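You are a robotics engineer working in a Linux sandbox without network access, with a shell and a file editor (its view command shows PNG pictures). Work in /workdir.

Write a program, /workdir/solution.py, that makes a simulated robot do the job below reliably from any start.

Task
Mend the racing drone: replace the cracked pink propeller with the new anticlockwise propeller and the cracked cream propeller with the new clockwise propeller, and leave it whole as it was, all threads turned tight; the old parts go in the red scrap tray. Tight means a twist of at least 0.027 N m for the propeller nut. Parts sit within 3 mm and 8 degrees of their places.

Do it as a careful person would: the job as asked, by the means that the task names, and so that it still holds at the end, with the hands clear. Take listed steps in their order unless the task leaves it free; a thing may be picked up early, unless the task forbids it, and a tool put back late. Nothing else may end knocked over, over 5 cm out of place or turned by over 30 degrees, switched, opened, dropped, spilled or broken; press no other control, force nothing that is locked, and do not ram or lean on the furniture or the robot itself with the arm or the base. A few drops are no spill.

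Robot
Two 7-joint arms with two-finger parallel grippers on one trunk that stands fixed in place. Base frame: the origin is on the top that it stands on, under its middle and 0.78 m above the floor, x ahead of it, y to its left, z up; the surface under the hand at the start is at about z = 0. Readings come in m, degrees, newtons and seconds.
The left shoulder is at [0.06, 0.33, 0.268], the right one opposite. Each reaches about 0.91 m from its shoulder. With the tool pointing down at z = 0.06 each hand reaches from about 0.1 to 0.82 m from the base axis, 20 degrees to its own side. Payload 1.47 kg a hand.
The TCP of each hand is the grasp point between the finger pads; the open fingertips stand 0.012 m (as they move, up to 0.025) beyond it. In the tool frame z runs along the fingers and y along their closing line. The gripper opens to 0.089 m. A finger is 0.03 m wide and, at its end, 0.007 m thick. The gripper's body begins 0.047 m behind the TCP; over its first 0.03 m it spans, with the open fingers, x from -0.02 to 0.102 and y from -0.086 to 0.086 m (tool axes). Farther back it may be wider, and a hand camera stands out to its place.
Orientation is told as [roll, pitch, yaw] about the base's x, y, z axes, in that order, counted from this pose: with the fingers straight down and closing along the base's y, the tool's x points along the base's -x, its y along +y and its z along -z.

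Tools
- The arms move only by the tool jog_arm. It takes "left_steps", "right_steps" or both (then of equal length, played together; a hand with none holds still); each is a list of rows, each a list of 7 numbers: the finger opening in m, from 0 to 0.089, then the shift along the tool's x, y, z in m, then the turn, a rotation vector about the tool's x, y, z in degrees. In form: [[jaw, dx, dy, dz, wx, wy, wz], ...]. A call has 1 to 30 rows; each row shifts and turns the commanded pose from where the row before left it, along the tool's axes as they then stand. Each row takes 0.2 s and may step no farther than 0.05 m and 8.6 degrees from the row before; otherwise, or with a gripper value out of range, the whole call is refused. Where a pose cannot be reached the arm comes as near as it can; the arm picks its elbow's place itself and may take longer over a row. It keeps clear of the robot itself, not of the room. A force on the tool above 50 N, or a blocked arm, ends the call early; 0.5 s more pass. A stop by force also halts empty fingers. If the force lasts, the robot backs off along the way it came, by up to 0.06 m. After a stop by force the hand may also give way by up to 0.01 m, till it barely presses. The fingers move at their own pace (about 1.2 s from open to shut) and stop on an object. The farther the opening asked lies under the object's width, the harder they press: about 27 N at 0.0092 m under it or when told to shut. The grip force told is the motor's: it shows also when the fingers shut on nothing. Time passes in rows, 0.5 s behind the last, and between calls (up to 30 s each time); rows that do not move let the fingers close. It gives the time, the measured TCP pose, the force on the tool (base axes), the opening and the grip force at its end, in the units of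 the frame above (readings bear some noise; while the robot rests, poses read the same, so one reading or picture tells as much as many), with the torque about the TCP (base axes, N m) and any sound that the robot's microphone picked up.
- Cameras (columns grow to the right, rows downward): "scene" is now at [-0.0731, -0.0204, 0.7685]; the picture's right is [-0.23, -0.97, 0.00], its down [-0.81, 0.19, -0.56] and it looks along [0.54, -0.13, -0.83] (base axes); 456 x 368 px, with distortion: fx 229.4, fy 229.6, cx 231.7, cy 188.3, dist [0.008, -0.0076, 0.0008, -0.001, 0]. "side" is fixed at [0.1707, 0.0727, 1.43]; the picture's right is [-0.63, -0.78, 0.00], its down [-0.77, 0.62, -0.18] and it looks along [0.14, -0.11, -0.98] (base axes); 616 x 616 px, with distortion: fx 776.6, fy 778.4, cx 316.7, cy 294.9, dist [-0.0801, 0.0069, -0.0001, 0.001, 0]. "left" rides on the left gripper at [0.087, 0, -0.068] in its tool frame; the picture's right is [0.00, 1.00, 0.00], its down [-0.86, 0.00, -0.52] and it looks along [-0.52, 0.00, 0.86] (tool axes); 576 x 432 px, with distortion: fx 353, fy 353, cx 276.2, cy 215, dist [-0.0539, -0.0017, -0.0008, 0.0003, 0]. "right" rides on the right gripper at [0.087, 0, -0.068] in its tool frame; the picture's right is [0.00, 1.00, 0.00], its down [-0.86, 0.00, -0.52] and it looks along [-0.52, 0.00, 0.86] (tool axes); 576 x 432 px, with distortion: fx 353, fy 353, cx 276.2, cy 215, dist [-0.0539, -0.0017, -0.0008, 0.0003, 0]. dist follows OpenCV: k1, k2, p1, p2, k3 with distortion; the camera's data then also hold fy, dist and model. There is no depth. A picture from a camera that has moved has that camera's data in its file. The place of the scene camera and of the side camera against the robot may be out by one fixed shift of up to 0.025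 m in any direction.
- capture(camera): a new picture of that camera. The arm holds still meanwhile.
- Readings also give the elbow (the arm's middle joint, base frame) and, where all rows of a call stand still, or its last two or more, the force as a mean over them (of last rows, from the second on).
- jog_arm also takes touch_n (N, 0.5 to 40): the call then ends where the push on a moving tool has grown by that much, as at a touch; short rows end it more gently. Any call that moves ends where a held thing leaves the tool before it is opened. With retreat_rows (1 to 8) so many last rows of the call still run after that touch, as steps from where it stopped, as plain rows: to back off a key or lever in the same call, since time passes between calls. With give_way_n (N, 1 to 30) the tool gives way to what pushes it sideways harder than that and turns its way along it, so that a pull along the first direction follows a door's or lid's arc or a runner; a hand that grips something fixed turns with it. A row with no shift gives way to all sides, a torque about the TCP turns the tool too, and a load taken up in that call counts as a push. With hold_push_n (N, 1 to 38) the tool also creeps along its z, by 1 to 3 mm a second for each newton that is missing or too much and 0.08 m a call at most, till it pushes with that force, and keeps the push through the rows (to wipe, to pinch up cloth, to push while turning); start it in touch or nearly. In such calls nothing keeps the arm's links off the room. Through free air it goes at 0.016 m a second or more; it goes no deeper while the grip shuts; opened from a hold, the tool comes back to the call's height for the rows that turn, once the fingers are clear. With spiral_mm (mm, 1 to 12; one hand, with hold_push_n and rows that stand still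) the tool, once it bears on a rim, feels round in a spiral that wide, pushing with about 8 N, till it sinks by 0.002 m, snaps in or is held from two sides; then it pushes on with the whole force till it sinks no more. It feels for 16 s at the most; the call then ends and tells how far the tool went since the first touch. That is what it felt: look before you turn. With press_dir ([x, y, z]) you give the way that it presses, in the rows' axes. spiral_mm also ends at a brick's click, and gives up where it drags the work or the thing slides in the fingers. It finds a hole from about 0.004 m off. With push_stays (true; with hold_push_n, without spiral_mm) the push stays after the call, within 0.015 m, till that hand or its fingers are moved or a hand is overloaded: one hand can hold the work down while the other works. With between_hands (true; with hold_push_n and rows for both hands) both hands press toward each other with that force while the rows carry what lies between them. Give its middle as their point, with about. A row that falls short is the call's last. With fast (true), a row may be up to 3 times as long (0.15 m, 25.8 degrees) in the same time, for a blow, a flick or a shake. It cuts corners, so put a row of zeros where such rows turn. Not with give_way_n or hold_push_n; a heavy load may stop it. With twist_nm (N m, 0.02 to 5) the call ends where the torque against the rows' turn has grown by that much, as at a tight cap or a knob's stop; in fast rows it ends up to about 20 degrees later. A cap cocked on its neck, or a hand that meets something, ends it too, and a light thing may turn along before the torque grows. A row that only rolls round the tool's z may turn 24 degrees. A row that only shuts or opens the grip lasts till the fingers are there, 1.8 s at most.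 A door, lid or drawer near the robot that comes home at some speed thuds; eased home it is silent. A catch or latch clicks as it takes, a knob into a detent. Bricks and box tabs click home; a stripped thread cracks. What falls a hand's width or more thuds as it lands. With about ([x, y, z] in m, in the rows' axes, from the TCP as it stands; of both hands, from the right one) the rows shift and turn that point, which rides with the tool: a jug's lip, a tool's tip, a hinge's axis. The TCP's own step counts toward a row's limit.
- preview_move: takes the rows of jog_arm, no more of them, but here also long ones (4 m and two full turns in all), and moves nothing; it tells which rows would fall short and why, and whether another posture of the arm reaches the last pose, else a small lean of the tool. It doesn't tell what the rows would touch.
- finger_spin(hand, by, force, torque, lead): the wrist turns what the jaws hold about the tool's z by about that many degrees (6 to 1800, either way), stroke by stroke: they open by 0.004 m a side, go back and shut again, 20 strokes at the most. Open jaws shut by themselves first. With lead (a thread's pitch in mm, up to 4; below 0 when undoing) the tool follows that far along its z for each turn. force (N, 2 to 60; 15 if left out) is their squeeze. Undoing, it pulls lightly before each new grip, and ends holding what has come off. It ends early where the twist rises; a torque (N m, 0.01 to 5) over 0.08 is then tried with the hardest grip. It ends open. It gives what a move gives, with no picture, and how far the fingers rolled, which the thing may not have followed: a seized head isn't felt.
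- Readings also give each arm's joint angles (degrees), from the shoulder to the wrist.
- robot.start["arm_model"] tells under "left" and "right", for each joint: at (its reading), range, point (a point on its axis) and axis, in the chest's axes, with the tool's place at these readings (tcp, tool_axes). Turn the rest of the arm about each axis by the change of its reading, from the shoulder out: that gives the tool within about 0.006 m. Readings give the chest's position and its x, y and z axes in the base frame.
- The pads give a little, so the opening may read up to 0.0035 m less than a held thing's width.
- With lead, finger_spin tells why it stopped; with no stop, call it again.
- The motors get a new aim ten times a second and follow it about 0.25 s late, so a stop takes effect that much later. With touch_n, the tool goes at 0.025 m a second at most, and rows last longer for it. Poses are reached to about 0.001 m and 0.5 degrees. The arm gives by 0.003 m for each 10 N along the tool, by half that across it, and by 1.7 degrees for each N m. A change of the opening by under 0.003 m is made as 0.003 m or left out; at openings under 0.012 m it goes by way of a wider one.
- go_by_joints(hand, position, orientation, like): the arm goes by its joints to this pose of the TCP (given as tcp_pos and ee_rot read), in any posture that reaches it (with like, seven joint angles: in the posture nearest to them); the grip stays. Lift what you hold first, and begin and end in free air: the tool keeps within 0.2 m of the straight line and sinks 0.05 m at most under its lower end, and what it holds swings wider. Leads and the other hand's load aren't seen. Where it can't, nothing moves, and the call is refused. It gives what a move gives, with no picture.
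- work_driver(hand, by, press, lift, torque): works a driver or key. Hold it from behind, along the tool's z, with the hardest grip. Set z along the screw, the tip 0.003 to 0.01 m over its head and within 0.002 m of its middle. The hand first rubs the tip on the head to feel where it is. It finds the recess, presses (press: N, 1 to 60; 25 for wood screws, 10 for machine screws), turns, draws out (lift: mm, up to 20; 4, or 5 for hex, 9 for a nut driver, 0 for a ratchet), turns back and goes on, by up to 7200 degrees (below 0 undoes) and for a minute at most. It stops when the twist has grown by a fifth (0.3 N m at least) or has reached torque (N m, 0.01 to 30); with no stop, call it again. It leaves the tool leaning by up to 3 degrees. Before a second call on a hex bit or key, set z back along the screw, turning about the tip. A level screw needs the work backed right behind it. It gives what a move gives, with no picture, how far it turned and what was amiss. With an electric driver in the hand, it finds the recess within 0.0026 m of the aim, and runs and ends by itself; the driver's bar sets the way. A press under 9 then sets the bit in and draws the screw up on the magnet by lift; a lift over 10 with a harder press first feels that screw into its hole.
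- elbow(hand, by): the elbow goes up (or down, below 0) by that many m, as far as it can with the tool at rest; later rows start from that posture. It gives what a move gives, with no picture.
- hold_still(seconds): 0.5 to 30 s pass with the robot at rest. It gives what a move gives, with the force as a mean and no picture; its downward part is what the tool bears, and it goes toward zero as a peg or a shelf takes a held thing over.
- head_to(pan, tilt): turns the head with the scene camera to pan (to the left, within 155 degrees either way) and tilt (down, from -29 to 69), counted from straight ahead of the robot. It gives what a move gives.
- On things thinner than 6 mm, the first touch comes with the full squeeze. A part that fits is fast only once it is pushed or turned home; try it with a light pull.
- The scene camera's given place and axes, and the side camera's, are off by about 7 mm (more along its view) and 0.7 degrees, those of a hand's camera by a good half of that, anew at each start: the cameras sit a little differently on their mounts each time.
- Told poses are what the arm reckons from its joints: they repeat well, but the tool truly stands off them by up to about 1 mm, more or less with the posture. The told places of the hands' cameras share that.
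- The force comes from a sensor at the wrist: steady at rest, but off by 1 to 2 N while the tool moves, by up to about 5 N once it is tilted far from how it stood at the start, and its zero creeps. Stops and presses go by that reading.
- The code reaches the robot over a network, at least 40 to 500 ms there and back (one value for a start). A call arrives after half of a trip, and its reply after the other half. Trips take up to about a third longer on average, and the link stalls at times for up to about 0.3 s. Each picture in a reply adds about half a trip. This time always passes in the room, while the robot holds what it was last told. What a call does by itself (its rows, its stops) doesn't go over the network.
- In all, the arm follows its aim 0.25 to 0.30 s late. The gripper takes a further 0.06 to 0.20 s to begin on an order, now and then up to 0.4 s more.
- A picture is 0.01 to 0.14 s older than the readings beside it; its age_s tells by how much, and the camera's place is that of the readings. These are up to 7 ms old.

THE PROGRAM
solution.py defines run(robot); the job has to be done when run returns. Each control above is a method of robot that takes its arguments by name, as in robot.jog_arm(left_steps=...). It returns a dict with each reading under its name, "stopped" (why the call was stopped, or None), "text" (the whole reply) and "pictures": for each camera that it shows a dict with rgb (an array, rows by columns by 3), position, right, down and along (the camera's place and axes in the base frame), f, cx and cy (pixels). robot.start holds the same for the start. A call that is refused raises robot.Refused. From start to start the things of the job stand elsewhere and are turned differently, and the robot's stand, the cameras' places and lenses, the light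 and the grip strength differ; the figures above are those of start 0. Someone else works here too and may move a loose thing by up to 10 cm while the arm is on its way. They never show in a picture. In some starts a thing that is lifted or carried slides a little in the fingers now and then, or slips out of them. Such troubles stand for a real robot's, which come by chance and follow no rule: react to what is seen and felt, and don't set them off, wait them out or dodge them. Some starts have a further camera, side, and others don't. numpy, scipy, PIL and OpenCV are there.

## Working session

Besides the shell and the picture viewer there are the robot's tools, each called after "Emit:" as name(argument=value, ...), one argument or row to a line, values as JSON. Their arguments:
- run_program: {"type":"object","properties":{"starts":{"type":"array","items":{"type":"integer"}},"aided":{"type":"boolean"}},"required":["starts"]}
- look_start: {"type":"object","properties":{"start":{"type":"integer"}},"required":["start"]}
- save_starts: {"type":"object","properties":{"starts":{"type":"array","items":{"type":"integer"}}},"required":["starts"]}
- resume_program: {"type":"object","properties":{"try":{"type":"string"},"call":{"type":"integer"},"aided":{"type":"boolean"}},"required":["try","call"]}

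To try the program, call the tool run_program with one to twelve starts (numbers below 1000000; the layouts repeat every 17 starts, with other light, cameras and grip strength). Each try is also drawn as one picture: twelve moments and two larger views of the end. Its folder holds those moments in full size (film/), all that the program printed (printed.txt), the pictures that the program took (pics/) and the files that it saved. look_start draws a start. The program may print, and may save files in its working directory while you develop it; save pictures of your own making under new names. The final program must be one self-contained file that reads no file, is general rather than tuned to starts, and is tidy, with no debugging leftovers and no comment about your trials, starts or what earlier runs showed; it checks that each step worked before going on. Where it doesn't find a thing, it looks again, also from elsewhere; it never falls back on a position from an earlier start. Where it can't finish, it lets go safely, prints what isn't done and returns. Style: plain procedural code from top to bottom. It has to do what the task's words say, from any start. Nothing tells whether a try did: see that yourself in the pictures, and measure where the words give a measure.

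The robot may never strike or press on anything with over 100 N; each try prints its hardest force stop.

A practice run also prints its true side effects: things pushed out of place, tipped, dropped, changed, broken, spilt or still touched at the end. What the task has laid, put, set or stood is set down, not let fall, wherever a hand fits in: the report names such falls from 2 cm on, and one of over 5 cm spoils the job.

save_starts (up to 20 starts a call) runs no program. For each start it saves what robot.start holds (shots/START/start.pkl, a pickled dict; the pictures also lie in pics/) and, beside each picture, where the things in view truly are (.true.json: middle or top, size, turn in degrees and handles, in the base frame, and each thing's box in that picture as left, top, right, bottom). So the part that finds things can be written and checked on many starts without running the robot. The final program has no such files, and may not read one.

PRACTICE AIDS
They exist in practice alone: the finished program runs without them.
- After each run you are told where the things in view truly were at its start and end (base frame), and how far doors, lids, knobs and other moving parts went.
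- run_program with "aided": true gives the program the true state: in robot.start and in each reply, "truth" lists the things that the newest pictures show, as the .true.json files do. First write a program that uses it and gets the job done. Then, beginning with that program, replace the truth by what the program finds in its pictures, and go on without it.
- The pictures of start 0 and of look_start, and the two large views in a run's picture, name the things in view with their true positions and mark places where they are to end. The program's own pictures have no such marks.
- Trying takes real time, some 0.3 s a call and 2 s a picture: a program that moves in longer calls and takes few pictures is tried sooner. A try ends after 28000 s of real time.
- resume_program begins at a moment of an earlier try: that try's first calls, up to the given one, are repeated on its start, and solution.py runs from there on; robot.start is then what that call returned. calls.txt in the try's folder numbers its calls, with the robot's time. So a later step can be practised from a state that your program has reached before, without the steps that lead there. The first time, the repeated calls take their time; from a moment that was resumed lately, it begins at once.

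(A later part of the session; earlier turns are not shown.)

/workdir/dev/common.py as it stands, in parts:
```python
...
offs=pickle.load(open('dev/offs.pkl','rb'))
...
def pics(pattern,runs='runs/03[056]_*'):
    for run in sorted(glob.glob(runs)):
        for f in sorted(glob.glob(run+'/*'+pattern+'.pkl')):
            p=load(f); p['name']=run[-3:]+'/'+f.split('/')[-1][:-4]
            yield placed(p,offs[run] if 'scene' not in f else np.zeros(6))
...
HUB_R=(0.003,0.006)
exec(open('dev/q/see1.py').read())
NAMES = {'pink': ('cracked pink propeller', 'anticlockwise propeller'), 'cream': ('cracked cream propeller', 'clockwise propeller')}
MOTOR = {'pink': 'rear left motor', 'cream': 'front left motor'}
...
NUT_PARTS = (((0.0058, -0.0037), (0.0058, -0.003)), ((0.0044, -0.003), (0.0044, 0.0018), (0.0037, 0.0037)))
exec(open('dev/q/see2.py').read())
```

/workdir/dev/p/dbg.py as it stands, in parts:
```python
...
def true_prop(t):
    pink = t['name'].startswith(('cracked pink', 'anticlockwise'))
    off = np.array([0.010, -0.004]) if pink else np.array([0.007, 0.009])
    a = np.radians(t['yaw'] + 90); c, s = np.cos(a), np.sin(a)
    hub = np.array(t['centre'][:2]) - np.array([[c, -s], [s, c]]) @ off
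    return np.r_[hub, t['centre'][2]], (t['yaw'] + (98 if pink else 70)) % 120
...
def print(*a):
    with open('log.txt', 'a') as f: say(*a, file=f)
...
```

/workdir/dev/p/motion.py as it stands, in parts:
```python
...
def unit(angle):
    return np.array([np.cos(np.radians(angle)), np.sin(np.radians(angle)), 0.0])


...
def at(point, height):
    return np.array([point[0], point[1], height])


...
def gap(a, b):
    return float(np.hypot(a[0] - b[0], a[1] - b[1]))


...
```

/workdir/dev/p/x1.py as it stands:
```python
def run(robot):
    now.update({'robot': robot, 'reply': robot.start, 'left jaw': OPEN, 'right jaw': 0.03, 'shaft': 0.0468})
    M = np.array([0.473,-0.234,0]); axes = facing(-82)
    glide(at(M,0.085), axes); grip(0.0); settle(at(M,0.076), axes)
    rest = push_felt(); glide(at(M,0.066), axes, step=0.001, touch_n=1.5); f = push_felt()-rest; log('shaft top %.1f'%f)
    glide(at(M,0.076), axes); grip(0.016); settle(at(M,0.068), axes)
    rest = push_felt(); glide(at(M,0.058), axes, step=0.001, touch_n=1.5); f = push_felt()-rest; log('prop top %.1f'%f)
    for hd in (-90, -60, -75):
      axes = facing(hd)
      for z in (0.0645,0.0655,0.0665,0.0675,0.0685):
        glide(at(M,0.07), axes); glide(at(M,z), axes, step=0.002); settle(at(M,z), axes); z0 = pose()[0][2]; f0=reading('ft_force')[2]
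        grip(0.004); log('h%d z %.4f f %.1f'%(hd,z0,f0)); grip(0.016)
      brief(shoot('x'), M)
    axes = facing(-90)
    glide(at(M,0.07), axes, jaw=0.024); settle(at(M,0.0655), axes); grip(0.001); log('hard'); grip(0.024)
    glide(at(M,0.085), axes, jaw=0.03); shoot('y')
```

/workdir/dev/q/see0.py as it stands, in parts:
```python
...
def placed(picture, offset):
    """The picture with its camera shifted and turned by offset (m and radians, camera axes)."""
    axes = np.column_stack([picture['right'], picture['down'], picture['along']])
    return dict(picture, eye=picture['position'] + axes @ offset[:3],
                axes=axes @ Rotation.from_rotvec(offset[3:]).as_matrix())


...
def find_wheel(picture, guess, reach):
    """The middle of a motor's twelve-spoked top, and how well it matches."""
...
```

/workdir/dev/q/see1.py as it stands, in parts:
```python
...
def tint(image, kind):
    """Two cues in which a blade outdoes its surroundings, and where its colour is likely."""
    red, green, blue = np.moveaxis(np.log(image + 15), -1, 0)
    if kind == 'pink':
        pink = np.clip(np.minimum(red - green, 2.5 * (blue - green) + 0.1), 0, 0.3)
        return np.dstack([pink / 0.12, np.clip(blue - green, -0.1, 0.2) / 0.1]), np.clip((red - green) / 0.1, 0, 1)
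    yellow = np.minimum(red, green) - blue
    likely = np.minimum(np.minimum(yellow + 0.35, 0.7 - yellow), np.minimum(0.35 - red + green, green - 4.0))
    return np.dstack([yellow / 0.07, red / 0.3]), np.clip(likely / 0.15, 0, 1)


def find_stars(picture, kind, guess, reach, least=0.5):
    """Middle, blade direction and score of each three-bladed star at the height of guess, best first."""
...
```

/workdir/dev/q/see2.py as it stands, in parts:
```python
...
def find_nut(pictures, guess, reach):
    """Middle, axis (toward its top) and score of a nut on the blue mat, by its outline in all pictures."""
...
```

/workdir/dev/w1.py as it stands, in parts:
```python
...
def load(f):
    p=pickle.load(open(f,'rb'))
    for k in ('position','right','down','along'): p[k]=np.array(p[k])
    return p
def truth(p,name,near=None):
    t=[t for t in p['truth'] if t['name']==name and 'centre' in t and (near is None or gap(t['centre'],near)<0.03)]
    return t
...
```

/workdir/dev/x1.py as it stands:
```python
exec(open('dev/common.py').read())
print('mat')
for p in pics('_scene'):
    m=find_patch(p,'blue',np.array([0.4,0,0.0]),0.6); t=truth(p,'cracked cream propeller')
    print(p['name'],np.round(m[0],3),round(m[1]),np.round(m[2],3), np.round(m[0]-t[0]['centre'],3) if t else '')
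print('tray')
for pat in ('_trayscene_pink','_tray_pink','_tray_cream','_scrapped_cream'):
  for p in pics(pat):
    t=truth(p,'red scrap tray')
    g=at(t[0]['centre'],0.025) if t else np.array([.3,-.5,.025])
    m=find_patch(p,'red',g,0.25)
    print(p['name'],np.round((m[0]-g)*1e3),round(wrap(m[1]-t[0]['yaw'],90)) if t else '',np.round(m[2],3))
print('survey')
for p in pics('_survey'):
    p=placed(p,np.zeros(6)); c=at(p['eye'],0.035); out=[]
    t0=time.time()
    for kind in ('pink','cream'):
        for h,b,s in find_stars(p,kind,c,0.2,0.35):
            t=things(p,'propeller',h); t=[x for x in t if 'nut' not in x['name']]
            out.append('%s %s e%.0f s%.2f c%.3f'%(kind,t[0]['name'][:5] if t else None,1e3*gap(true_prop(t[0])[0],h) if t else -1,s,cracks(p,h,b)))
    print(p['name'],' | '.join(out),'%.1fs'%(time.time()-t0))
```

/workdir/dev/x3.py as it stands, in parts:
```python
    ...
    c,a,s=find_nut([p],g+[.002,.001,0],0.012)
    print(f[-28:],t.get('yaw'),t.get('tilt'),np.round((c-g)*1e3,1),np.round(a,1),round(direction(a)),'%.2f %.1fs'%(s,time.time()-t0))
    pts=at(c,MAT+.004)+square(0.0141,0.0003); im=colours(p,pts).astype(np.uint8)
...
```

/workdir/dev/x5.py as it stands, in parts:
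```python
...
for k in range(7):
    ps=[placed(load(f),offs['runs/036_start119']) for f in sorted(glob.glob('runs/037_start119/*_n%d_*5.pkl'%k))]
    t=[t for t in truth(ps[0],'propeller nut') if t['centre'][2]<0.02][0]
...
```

Emit:
run_program(
  starts=[3,8,14,16],
  aided=true,
)

```text
start 3: the program ran to its end; ended at 102 s after 55 calls; force stops 0; side effects: none; picture: runs/038_start3/film.png
truly, at the start (base frame, m): clockwise propeller middle [0.411, -0.1, 0.035], turned -90.0 degrees; anticlockwise propeller middle [0.504, 0.221, 0.024], turned -103.0 degrees; anticlockwise propeller middle [0.282, -0.096, 0.035], turned -90.0 degrees; clockwise propeller middle [0.471, 0.095, 0.024], turned -103.0 degrees; propeller nut middle [0.422, -0.106, 0.041], turned -90.0 degrees; propeller nut middle [0.423, -0.284, 0.041], turned -90.0 degrees; propeller nut middle [0.286, -0.108, 0.041], turned -90.0 degrees; propeller nut middle [0.289, -0.287, 0.041], turned -90.0 degrees; cracked pink propeller middle [0.433, -0.288, 0.035], turned -90.0 degrees; cracked cream propeller middle [0.296, -0.278, 0.035], turned -90.0 degrees; red scrap tray top [0.245, -0.555, 0.004], turned -90.0 degrees; coiled cable middle [0.638, -0.444, 0.467], turned -4.0 degrees; soldering iron middle [0.613, -0.592, 0.113], turned -91.0 degrees; battery connector middle [0.365, -0.16, 0.055], turned to 67.1 degrees (shut 0.0, open 82.0); masking tape middle [0.678, -0.609, 0.473], turned -106.0 degrees; drinking glass middle [0.555, -0.488, 0.052], turned -90.0 degrees
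truly, at the end (base frame, m): clockwise propeller middle [0.411, -0.1, 0.035], turned -90.0 degrees; anticlockwise propeller middle [0.504, 0.221, 0.024], turned -103.0 degrees; anticlockwise propeller middle [0.282, -0.096, 0.035], turned -90.0 degrees; clockwise propeller middle [0.471, 0.095, 0.024], turned -103.0 degrees; propeller nut middle [0.421, -0.106, 0.041], turned -90.0 degrees; propeller nut middle [0.423, -0.284, 0.041], turned -100.0 degrees; propeller nut middle [0.285, -0.109, 0.041], turned -90.0 degrees; propeller nut middle [0.289, -0.288, 0.041], turned -90.0 degrees; cracked pink propeller middle [0.432, -0.29, 0.035], turned -100.0 degrees; cracked cream propeller middle [0.296, -0.279, 0.035], turned -90.0 degrees; red scrap tray top [0.245, -0.555, 0.004], turned -90.0 degrees; rear left motor middle [0.423, -0.284, 0.022], turned to -10.1 degrees (shut 0.0, open 360.0); silicone repair mat middle [0.383, -0.216, 0.004], turned -90.0 degrees; racing drone middle [0.353, -0.197, 0.047], turned -90.0 degrees; battery connector middle [0.365, -0.16, 0.055], turned to 67.1 degrees (shut 0.0, open 82.0); front left motor middle [0.289, -0.288, 0.022], turned to -0.4 degrees (shut 0.0, open 360.0)
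truly, parts that move: battery connector turns from 0 (shut) to 82 (open) degrees: 67.1 at the start, 67.1 to 67.1 on the way, 67.1 at the end; front left motor turns from 0 (shut) to 360 (open) degrees: -0 at the start, -0.4 to 11.4 on the way, -0.4 at the end; rear left motor turns from 0 (shut) to 360 (open) degrees: -0 at the start, -10.1 to 14.6 on the way, -10.1 at the end; front right motor turns from 0 (shut) to 360 (open) degrees: -0 at the start, -0 to -0 on the way, -0 at the end; rear right motor turns from 0 (shut) to 360 (open) degrees: 0 at the start, 0 to 0 on the way, 0 at the end; second screw box lid turns from 0 (shut) to 150 (open) degrees: -0 at the start, -0 to -0 on the way, -0 at the end; third screw box lid turns from 0 (shut) to 150 (open) degrees: -0 at the start, -0 to -0 on the way, -0 at the end; first screw box lid turns from 0 (shut) to 150 (open) degrees: -0 at the start, -0 to -0 on the way, -0 at the end

start 8: the program ran to its end; ended at 89 s after 50 calls; force stops 0; side effects: none; picture: runs/038_start8/film.png
truly, at the start (base frame, m): clockwise propeller middle [0.411, 0.0, 0.035], turned -90.0 degrees; anticlockwise propeller middle [0.485, 0.321, 0.024], turned -102.0 degrees; anticlockwise propeller middle [0.282, 0.004, 0.035], turned -90.0 degrees; clockwise propeller middle [0.455, 0.194, 0.024], turned -102.0 degrees; propeller nut middle [0.422, -0.006, 0.041], turned -90.0 degrees; propeller nut middle [0.423, -0.184, 0.041], turned -90.0 degrees; propeller nut middle [0.286, -0.008, 0.041], turned -90.0 degrees; propeller nut middle [0.289, -0.187, 0.041], turned -90.0 degrees; cracked pink propeller middle [0.433, -0.188, 0.035], turned -90.0 degrees; cracked cream propeller middle [0.296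, -0.178, 0.035], turned -90.0 degrees; red scrap tray top [0.245, -0.455, 0.004], turned -90.0 degrees; coiled cable middle [0.638, -0.344, 0.467], turned -4.0 degrees; drinking glass middle [0.555, -0.388, 0.052], turned -90.0 degrees; soldering iron middle [0.613, -0.492, 0.113], turned -91.0 degrees; rear left motor middle [0.423, -0.184, 0.022], turned to -0.0 degrees (shut 0.0, open 360.0); hex driver middle [0.672, -0.261, 0.094], turned -100.0 degrees
truly, at the end (base frame, m): clockwise propeller middle [0.411, 0.0, 0.035], turned -90.0 degrees; anticlockwise propeller middle [0.485, 0.321, 0.024], turned -102.0 degrees; anticlockwise propeller middle [0.282, 0.004, 0.035], turned -90.0 degrees; clockwise propeller middle [0.455, 0.194, 0.024], turned -102.0 degrees; propeller nut middle [0.422, -0.006, 0.041], turned -90.0 degrees; propeller nut middle [0.423, -0.184, 0.041], turned -115.0 degrees; propeller nut middle [0.286, -0.008, 0.041], turned -90.0 degrees; propeller nut middle [0.289, -0.187, 0.041], turned -103.0 degrees; cracked pink propeller middle [0.43, -0.192, 0.035], turned -115.0 degrees; cracked cream propeller middle [0.298, -0.18, 0.035], turned -103.0 degrees; red scrap tray top [0.245, -0.455, 0.004], turned -90.0 degrees; rear left motor middle [0.423, -0.184, 0.022], turned to -24.8 degrees (shut 0.0, open 360.0); silicone repair mat middle [0.383, -0.116, 0.004], turned -90.0 degrees; racing drone middle [0.353, -0.097, 0.047], turned -90.0 degrees; battery connector middle [0.365, -0.06, 0.055], turned to 67.1 degrees (shut 0.0, open 82.0); front left motor middle [0.289, -0.187, 0.022], turned to -12.6 degrees (shut 0.0, open 360.0)
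truly, parts that move: rear left motor turns from 0 (shut) to 360 (open) degrees: -0 at the start, -24.8 to -0 on the way, -24.8 at the end; battery connector turns from 0 (shut) to 82 (open) degrees: 67.1 at the start, 67.1 to 67.1 on the way, 67.1 at the end; front left motor turns from 0 (shut) to 360 (open) degrees: -0 at the start, -12.7 to -0 on the way, -12.6 at the end; front right motor turns from 0 (shut) to 360 (open) degrees: -0 at the start, -0 to -0 on the way, -0 at the end; rear right motor turns from 0 (shut) to 360 (open) degrees: -0 at the start, -0 to -0 on the way, -0 at the end; second screw box lid turns from 0 (shut) to 150 (open) degrees: -0 at the start, -0 to -0 on the way, -0 at the end; third screw box lid turns from 0 (shut) to 150 (open) degrees: -0 at the start, -0 to -0 on the way, -0 at the end; first screw box lid turns from 0 (shut) to 150 (open) degrees: -0 at the start, -0 to -0 on the way, -0 at the end

start 14: the program ran to its end; ended at 127 s after 55 calls; force stops 0; side effects: none; picture: runs/038_start14/film.png
truly, at the start (base frame, m): clockwise propeller middle [0.411, -0.15, 0.035], turned -90.0 degrees; anticlockwise propeller middle [0.479, 0.174, 0.024], turned -63.0 degrees; anticlockwise propeller middle [0.282, -0.146, 0.035], turned -90.0 degrees; clockwise propeller middle [0.537, 0.056, 0.024], turned -63.0 degrees; propeller nut middle [0.422, -0.156, 0.041], turned -90.0 degrees; propeller nut middle [0.423, -0.334, 0.041], turned -90.0 degrees; propeller nut middle [0.286, -0.158, 0.041], turned -90.0 degrees; propeller nut middle [0.289, -0.337, 0.041], turned -90.0 degrees; cracked pink propeller middle [0.433, -0.338, 0.035], turned -90.0 degrees; cracked cream propeller middle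 [0.296, -0.328, 0.035], turned -90.0 degrees; red scrap tray top [0.245, -0.605, 0.004], turned -90.0 degrees; front left motor middle [0.289, -0.337, 0.022], turned to -0.0 degrees (shut 0.0, open 360.0); battery connector middle [0.365, -0.21, 0.055], turned to 67.1 degrees (shut 0.0, open 82.0); rear left motor middle [0.423, -0.334, 0.022], turned to -0.0 degrees (shut 0.0, open 360.0); rear right motor middle [0.422, -0.156, 0.022], turned to -0.0 degrees (shut 0.0, open 360.0); first screw box lid middle [0.505, -0.088, 0.01], turned to -0.0 degrees (shut 0.0, open 150.0)
truly, at the end (base frame, m): clockwise propeller middle [0.411, -0.15, 0.035], turned -90.0 degrees; anticlockwise propeller middle [0.479, 0.174, 0.024], turned -63.0 degrees; anticlockwise propeller middle [0.282, -0.146, 0.035], turned -90.0 degrees; clockwise propeller middle [0.537, 0.056, 0.024], turned -63.0 degrees; propeller nut middle [0.422, -0.156, 0.041], turned -90.0 degrees; propeller nut middle [0.424, -0.334, 0.041], turned -108.0 degrees; propeller nut middle [0.286, -0.159, 0.041], turned -90.0 degrees; propeller nut middle [0.29, -0.338, 0.041], turned -103.0 degrees; cracked pink propeller middle [0.432, -0.341, 0.035], turned -108.0 degrees; cracked cream propeller middle [0.299, -0.331, 0.035], turned -103.0 degrees; rear left motor middle [0.424, -0.334, 0.022], turned to -18.5 degrees (shut 0.0, open 360.0); silicone repair mat middle [0.383, -0.266, 0.004], turned -90.0 degrees; racing drone middle [0.353, -0.247, 0.047], turned -90.0 degrees; battery connector middle [0.365, -0.21, 0.055], turned to 67.1 degrees (shut 0.0, open 82.0); front left motor middle [0.29, -0.338, 0.022], turned to -13.1 degrees (shut 0.0, open 360.0); rear right motor middle [0.422, -0.156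, 0.022], turned to -0.0 degrees (shut 0.0, open 360.0)
truly, parts that move: front left motor turns from 0 (shut) to 360 (open) degrees: -0 at the start, -13.1 to -0 on the way, -13.1 at the end; battery connector turns from 0 (shut) to 82 (open) degrees: 67.1 at the start, 67.1 to 67.1 on the way, 67.1 at the end; rear left motor turns from 0 (shut) to 360 (open) degrees: -0 at the start, -18.6 to 6.3 on the way, -18.5 at the end; rear right motor turns from 0 (shut) to 360 (open) degrees: -0 at the start, -0 to -0 on the way, -0 at the end; first screw box lid turns from 0 (shut) to 150 (open) degrees: -0 at the start, -0 to -0 on the way, -0 at the end; front right motor turns from 0 (shut) to 360 (open) degrees: -0 at the start, -0 to -0 on the way, 0 at the end; second screw box lid turns from 0 (shut) to 150 (open) degrees: -0 at the start, -0 to -0 on the way, -0 at the end; third screw box lid turns from 0 (shut) to 150 (open) degrees: -0 at the start, -0 to -0 on the way, -0 at the end

start 16: the program ran to its end; ended at 102 s after 55 calls; force stops 0; side effects: none; picture: runs/038_start16/film.png
truly, at the start (base frame, m): clockwise propeller middle [0.411, -0.2, 0.035], turned -90.0 degrees; anticlockwise propeller middle [0.451, 0.123, 0.024], turned -70.0 degrees; anticlockwise propeller middle [0.282, -0.196, 0.035], turned -90.0 degrees; clockwise propeller middle [0.491, -0.001, 0.024], turned -70.0 degrees; propeller nut middle [0.422, -0.206, 0.041], turned -90.0 degrees; propeller nut middle [0.423, -0.384, 0.041], turned -90.0 degrees; propeller nut middle [0.286, -0.208, 0.041], turned -90.0 degrees; propeller nut middle [0.289, -0.387, 0.041], turned -90.0 degrees; cracked pink propeller middle [0.433, -0.388,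 0.035], turned -90.0 degrees; cracked cream propeller middle [0.296, -0.378, 0.035], turned -90.0 degrees; red scrap tray top [0.245, -0.655, 0.004], turned -90.0 degrees; coiled cable middle [0.638, -0.544, 0.467], turned -4.0 degrees; propeller stand middle [0.451, 0.052, 0.015], turned -70.0 degrees; spare nut middle [0.313, 0.062, 0.006], turned -67.0 degrees; spare nut middle [0.334, 0.077, 0.006], turned -43.0 degrees; rear right motor middle [0.422, -0.206, 0.022], turned to -0.0 degrees (shut 0.0, open 360.0)
truly, at the end (base frame, m): clockwise propeller middle [0.411, -0.2, 0.035], turned -90.0 degrees; anticlockwise propeller middle [0.451, 0.123, 0.024], turned -70.0 degrees; anticlockwise propeller middle [0.282, -0.196, 0.035], turned -90.0 degrees; clockwise propeller middle [0.491, -0.001, 0.024], turned -70.0 degrees; propeller nut middle [0.422, -0.206, 0.041], turned -90.0 degrees; propeller nut middle [0.423, -0.384, 0.041], turned -116.0 degrees; propeller nut middle [0.286, -0.208, 0.041], turned -90.0 degrees; propeller nut middle [0.289, -0.387, 0.041], turned -115.0 degrees; cracked pink propeller middle [0.43, -0.392, 0.035], turned -116.0 degrees; cracked cream propeller middle [0.299, -0.383, 0.035], turned -117.0 degrees; red scrap tray top [0.245, -0.655, 0.004], turned -90.0 degrees; rear left motor middle [0.423, -0.384, 0.022], turned to -25.7 degrees (shut 0.0, open 360.0); silicone repair mat middle [0.383, -0.316, 0.004], turned -90.0 degrees; racing drone middle [0.353, -0.297, 0.047], turned -90.0 degrees; battery connector middle [0.365, -0.26, 0.055], turned to 67.1 degrees (shut 0.0, open 82.0); front left motor middle [0.289, -0.387, 0.022], turned to -26.7 degrees (shut 0.0, open 360.0)
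truly, parts that move: rear right motor turns from 0 (shut) to 360 (open) degrees: -0 at the start, -0 to -0 on the way, 0 at the end; battery connector turns from 0 (shut) to 82 (open) degrees: 67.1 at the start, 67.1 to 67.1 on the way, 67.1 at the end; front left motor turns from 0 (shut) to 360 (open) degrees: -0 at the start, -26.7 to -0 on the way, -26.7 at the end; front right motor turns from 0 (shut) to 360 (open) degrees: -0 at the start, -0 to -0 on the way, 0 at the end; rear left motor turns from 0 (shut) to 360 (open) degrees: -0 at the start, -25.7 to -0 on the way, -25.7 at the end; second screw box lid turns from 0 (shut) to 150 (open) degrees: -0 at the start, -0 to -0 on the way, -0 at the end; third screw box lid turns from 0 (shut) to 150 (open) degrees: -0 at the start, -0 to -0 on the way, -0 at the end; first screw box lid turns from 0 (shut) to 150 (open) degrees: -0 at the start, -0 to -0 on the way, -0 at the end
```

```bash
cd /workdir && for n in 3 8 14 16; do echo == $n; grep -v -E "^ +\[\(|rotor" runs/038_start$n/log.txt | sed -E 's/\[ *-?[0-9.e+-]+ +-?[0-9.e+-]+ +-?[0-9.e+-]+ *\] \[/[/' | cut -c1-170; done
```

```text
== 3
cream (-0.04, 0.08, 0.11)
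   refused it found no way there; nothing moved
cream (-0.04, 0.13, 0.11)
block False [ 96.3  43.7 -10.2 127.   35.3 -43.2  73.5] [0.0431 0.0911 0.4439]
cream (-0.02, 0.18, 0.11)
block False [ 73.   45.4  17.  123.6  42.7 -52.5  51.9] [0.1172 0.092  0.4381]
cream (0.0, 0.1, 0.13)
block False [ 64.6  48.   26.7 122.3  43.3 -56.2  44.9] [0.1449 0.095  0.4291]
pink (0, 0.16, 0.1)
block False [ 46.8  53.7  -9.6  81.5  81.3  61.  -54.3] [0.2489 0.1421 0.4001]
pink (0, 0.22, 0.1)
block False [ 46.4  53.5  -9.2  81.9  81.7  61.  -54.7] [0.25   0.1431 0.3999]
== 8
cream (-0.04, 0.08, 0.11)
block False [ 67.8  39.   17.3 145.3  32.5 -63.1  64. ] [0.1301 0.1169 0.4639]
cream (-0.04, 0.13, 0.11)
   refused it found no way there; nothing moved
cream (-0.02, 0.18, 0.11)
   refused it found no way there; nothing moved
cream (0.0, 0.1, 0.13)
block False [ 94.5  37.8 -10.6 147.7  26.7 -56.2  82.7] [0.052  0.1102 0.4682]
pink (0, 0.16, 0.1)
block False [ 41.7  44.5 -12.3  97.8  80.2  65.9 -64.1] [0.2479 0.1781 0.441 ]
pink (0, 0.22, 0.1)
block False [ 42.   44.4 -12.6  98.1  81.   66.1 -64.9] [0.2471 0.1769 0.4412]
== 14
cream (-0.04, 0.08, 0.11)
block False [ 95.   48.2  -7.3 114.2  44.3 -38.1  62.8] [0.0451 0.077  0.424 ]
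cream (-0.04, 0.13, 0.11)
   refused it found no way there; nothing moved
cream (-0.02, 0.18, 0.11)
block False [ 69.7  52.3  24.2 109.1  49.4 -50.9  37.9] [0.1298 0.078  0.4089]
cream (0.0, 0.1, 0.13)
block False [ 73.8  50.7  18.7 110.2  49.1 -48.4  42. ] [0.1159 0.0771 0.415 ]
pink (0, 0.16, 0.1)
block False [ 48.8  60.3  -8.6  70.   80.3  59.4 -47.7] [0.2501 0.124  0.3678]
pink (0, 0.22, 0.1)
block False [ 48.3  60.1  -7.8  70.1  79.6  59.  -47.7] [0.2509 0.1261 0.369 ]
== 16
cream (-0.04, 0.08, 0.11)
   refused it found no way there; nothing moved
cream (-0.04, 0.13, 0.11)
block False [ 96.8  48.5  -7.6 108.9  51.4 -34.6  56.1] [0.0371 0.077  0.4231]
cream (-0.02, 0.18, 0.11)
block False [ 75.4  52.9  19.2 101.5  55.3 -45.6  34.3] [0.1099 0.071  0.405 ]
cream (0.0, 0.1, 0.13)
block False [ 94.7  35.9  -4.2 115.2  59.4 -33.5  44.2] [0.046  0.1161 0.475 ]
pink (0, 0.16, 0.1)
block False [ 50.8  69.2  -8.6  54.4  78.3  58.5 -39.3] [0.2511 0.108  0.324 ]
pink (0, 0.22, 0.1)
block False [ 50.4  69.1  -7.9  54.5  77.7  58.3 -39.4] [0.252  0.1089 0.3238]
```

```bash
cd /workdir && df -h . | tail -1 && du -sh runs && cat > dev/x6.py <<'EOF'
exec(open('dev/common.py').read())
rng=np.random.default_rng(0)
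T=[];F=[]
for pat,kind in [(a+'_'+k,k) for a in ('before','old','bare','unpressed','nutover','tight') for k in ('pink','cream')]:
    t_=[];f_=[];e_=[]
    for p in pics(pat):
        t=truth(p,MOTOR[kind])
        if not t: continue
        c=np.array(t[0]['centre']); w,s=find_wheel(p,c+[.004,-.003,0],0.015); t_.append(s); e_.append(gap(w,c)*1e3)
        f_.append(find_wheel(p,c+0.035*unit(rng.uniform(0,360)),0.015)[1])
    print(pat,'true min %.2f med %.2f'%(min(t_),np.median(t_)),'err max %.1f'%max(e_),'false max %.2f med %.2f'%(max(f_),np.median(f_)))
for kind in ('pink','cream'):
    out=[]
    for p in pics('scrapped_'+kind):
        t=truth(p,'red scrap tray'); st=find_stars(p,kind,at(t[0]['centre'],0.01),0.05,0.2)
        out.append(round(st[0][2],2) if st else 0)
    print('tray',kind,out)
    out=[]
    for p in pics('tray_'+kind):
        t=truth(p,'red scrap tray'); st=find_stars(p,kind,at(t[0]['centre'],0.01),0.05,0.1)
        out.append(round(st[0][2],2) if st else 0)
    print('tray before',kind,out)
    out=[]
    for p in pics('stand_'+kind):
        st=find_stars(p,kind,at(p['eye'],0.024),0.2,0.3)
        t=[t for t in truth(p,NAMES[kind][1]) if t['centre'][2]<0.03][0]
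        out.append([(round(s[2],2),round(1e3*gap(s[0],true_prop(t)[0]))) for s in st])
    print('stand',kind,out)
EOF
python dev/x6.py
```

```text
/dev/vda        252G  2.9G   79G   4% /
1.4G	runs
before_pink true min 0.36 med 0.39 err max 1.6 false max 0.21 med 0.16
before_cream true min 0.33 med 0.38 err max 1.7 false max 0.23 med 0.16
old_pink true min 0.36 med 0.43 err max 2.1 false max 0.22 med 0.17
old_cream true min 0.42 med 0.45 err max 1.8 false max 0.19 med 0.16
bare_pink true min 0.52 med 0.55 err max 1.3 false max 0.19 med 0.16
bare_cream true min 0.23 med 0.29 err max 1.7 false max 0.18 med 0.17
unpressed_pink true min 0.37 med 0.43 err max 2.2 false max 0.20 med 0.17
unpressed_cream true min 0.36 med 0.39 err max 1.8 false max 0.18 med 0.17
nutover_pink true min 0.40 med 0.45 err max 1.8 false max 0.18 med 0.16
nutover_cream true min 0.38 med 0.43 err max 1.6 false max 0.19 med 0.17
tight_pink true min 0.38 med 0.43 err max 1.7 false max 0.19 med 0.17
tight_cream true min 0.31 med 0.37 err max 1.6 false max 0.19 med 0.17
tray pink [0.71, 0.97, 0.97, 0.97, 0.94, 0.95, 0.97, 0.98, 0.97, 0.97, 0.96]
tray before pink [0.31, 0.5, 0.49, 0.42, 0.29, 0.29, 0.44, 0.49, 0.35, 0.34, 0.33]
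stand pink [[(0.94, 2)], [(0.89, 1)], [(0.8, 1)], [(0.92, 1)], [(0.95, 2)], [(0.92, 1)], [(0.94, 3)], [(0.88, 2)], [(0.94, 3)], [(0.94, 2)], [(0.92, 3)], [(0.79, 3)], [(0.75, 3)], [(0.92, 1)]]
tray cream [0.47, 0.65, 0.74, 0.8, 0.44, 0.43, 0.45, 0.4]
tray before cream [0.37, 0.39, 0.3, 0.45, 0.29, 0.36, 0.16, 0.31]
stand cream [[(0.75, 1), (0.34, 81)], [(0.67, 2), (0.4, 102)], [(0.65, 3), (0.47, 91), (0.3, 166)], [(0.67, 3), (0.3, 81)], [(0.69, 1)], [(0.66, 3)], [(0.8, 4), (0.3, 112)], [(0.69, 2)], [(0.68, 3)], [(0.65, 3), (0.47, 102)], [(0.68, 2)]]
```

```bash
cd /workdir && python dev/mont.py runs/036_start{119,120,124,125,126,127}/*_scrapped_cream.pkl -c 3 -s 0.7 -o view/m.png
```

```text
(no output)
```

View /workdir/view/m.png

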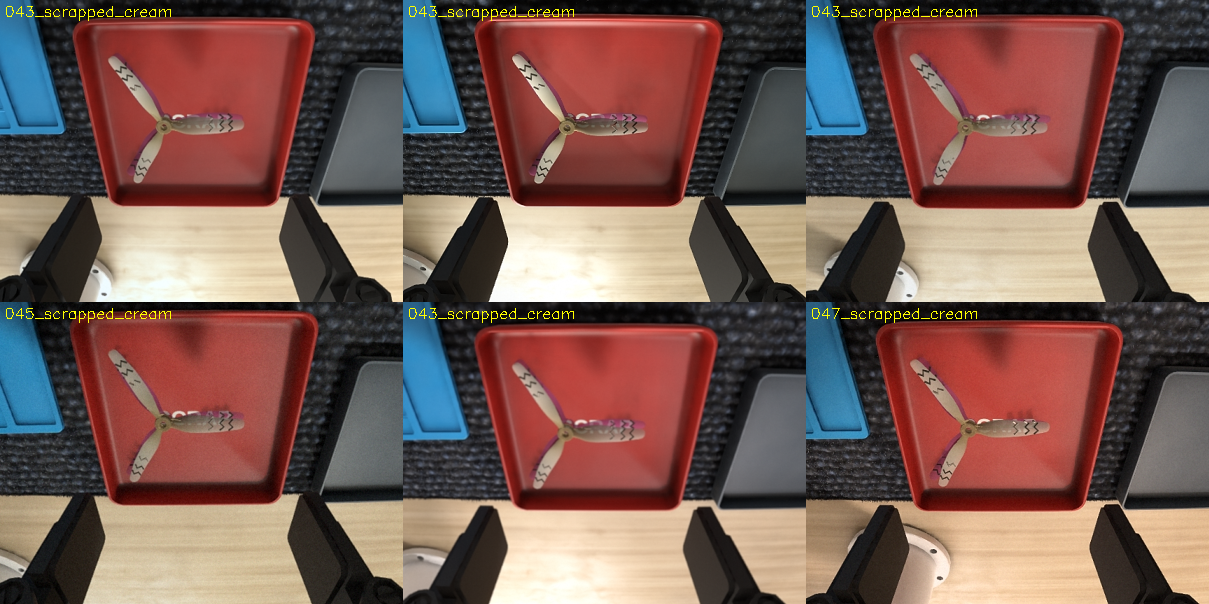

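```bash
cd /workdir && python - <<'EOF'
s=open('dev/q/see1.py').read()
s=s.replace("np.dstack([yellow / 0.07, red / 0.3])","np.dstack([yellow / 0.07, red / 0.3, green / 0.4])").replace('Two cues in which','Cues in which')
open('dev/q/see1.py','w').write(s)
EOF
sed -i '/^for pat,kind/,/^    print(pat/d' dev/x6.py; python dev/x6.py | grep cream; python dev/x1.py | sed -n '/^survey/,$p' | cut -d'|' -f3- | cut -c1-150
cat > dev/x7.py <<'EOF'
exec(open('dev/common.py').read())
NUT_PARTS = (((0.0053, -0.0032), (0.0053, -0.0026)), ((0.0045, -0.0026), (0.0045, 0.0009), (0.0034, 0.0035)))
exec(open('dev/q/see2.py').read().replace('2.3 - 5','2.6 - 5'))
for k in range(7):
    ps=[placed(load(f),offs['runs/036_start119']) for f in sorted(glob.glob('runs/037_start119/*_n%d_*5.pkl'%k))]
    t=[t for t in truth(ps[0],'propeller nut') if t['centre'][2]<0.02][0]; g=np.array(t['centre'])
    c,a,s=find_nut(ps,g+[.004,-.003,0],0.012)
    p=placed(load(glob.glob('runs/037_start119/*_n%d_over.pkl'%k)[0]),offs['runs/036_start119'])
    t0=time.time(); c2,a2,s2=find_nut([p],at(p['eye'],0),0.13); dt=time.time()-t0
    c3,a3,s3=find_nut([p],at(p['eye'],0)+[0,0.10,0],0.07)
    print(k,np.round((c-g)*1e3,1),np.round(a,1),'%.2f'%s,'| over',np.round((c2-g)*1e3,1),'%.2f %.1fs'%(s2,dt),'| false',np.round(c3,3),'%.2f'%s3,'| empty %.2f'%find_nut(ps,g+[.0,-.03,0],0.012)[2])
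EOF
python dev/x7.py
```

```text
tray cream [0.82, 0.83, 0.84, 0.9, 0.8, 0.77, 0.77, 0.73]
tray before cream [0.49, 0.46, 0.36, 0.49, 0.42, 0.5, 0.31, 0.46]
stand cream [[(0.75, 1), (0.36, 81)], [(0.67, 2), (0.41, 102)], [(0.65, 3), (0.48, 91), (0.32, 167)], [(0.67, 3), (0.32, 81)], [(0.69, 1)], [(0.66, 3), (0.31, 84)], [(0.8, 4), (0.31, 112)], [(0.69, 2)], [(0.68, 3)], [(0.65, 3), (0.48, 102)], [(0.68, 2)]]
survey
 cream antic e18 s1.00 c0.007 | cream crack e6 s0.98 c0.134 1.6s
 cream crack e7 s0.92 c0.122 | cream antic e18 s0.91 c0.008 1.5s
 cream crack e4 s0.98 c0.108 | cream antic e21 s0.77 c0.013 | cream clock e12 s0.45 c0.017 1.5s
 cream crack e6 s0.99 c0.143 | cream antic e29 s0.88 c0.007 | cream clock e20 s0.47 c0.012 1.5s
 cream crack e2 s0.96 c0.083 | cream antic e31 s0.64 c0.013 | cream None e-1 s0.40 c0.014 1.5s
 cream crack e1 s0.98 c0.122 | cream antic e25 s0.80 c0.008 1.5s
 cream crack e2 s0.99 c0.169 | cream antic e22 s0.95 c0.021 | cream clock e17 s0.52 c0.022 1.5s
 cream crack e7 s1.00 c0.075 | cream antic e23 s0.93 c0.011 | cream clock e15 s0.39 c0.021 1.6s
 cream crack e5 s0.96 c0.162 | cream antic e28 s0.54 c0.010 1.6s
 cream crack e4 s1.00 c0.157 | cream antic e20 s0.95 c0.011 | cream None e-1 s0.38 c0.029 1.7s
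 cream crack e3 s0.97 c0.132 | cream antic e22 s0.92 c0.008 1.6s
 cream crack e3 s0.98 c0.127 | cream antic e26 s0.95 c0.018 | cream clock e17 s0.49 c0.019 | cream crack e2 s0.36 c0.092 1.6s
 cream crack e2 s0.98 c0.091 | cream antic e23 s0.97 c0.007 1.6s
 cream crack e3 s0.99 c0.182 | cream antic e20 s0.95 c0.010 | cream clock e15 s0.37 c0.017 1.6s
 cream crack e3 s0.96 c0.128 | cream antic e26 s0.74 c0.008 | cream None e-1 s0.39 c0.080 1.7s
0 [-0.4 -0.5  0. ] [-0. -1.  0.] 0.84 | over [-1.2 -0.6  0. ] 0.77 0.0s | false [ 0.466 -0.288  0.007] 0.66 | empty 0.20
1 [-0.4 -0.8  0. ] [ 0.  0. -1.] 0.90 | over [-1.1 -0.8  0. ] 0.84 0.0s | false [ 0.466 -0.289  0.007] 0.66 | empty 0.20
2 [-0.2 -0.6  0. ] [0. 1. 0.] 0.78 | over [-0.7 -1.   0. ] 0.77 0.0s | false [ 0.466 -0.289  0.007] 0.66 | empty 0.20
3 [-0.3 -0.9  0. ] [ 0.  0. -1.] 0.89 | over [-1.1 -1.   0. ] 0.83 0.0s | false [ 0.466 -0.289  0.007] 0.67 | empty 0.20
4 [ 0.1 -1.4  0. ] [0. 1. 0.] 0.80 | over [-0.5 -1.6  0. ] 0.79 0.0s | false [ 0.466 -0.289  0.007] 0.66 | empty 0.20
5 [-0.  -1.4  0. ] [0. 0. 1.] 0.90 | over [-0.5 -1.9  0. ] 0.77 0.0s | false [ 0.466 -0.288  0.007] 0.67 | empty 0.20
6 [-0.1 -0.8  0. ] [-0. -1.  0.] 0.84 | over [-1.1 -0.9  0. ] 0.76 0.0s | false [ 0.466 -0.289  0.007] 0.66 | empty 0.20
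```

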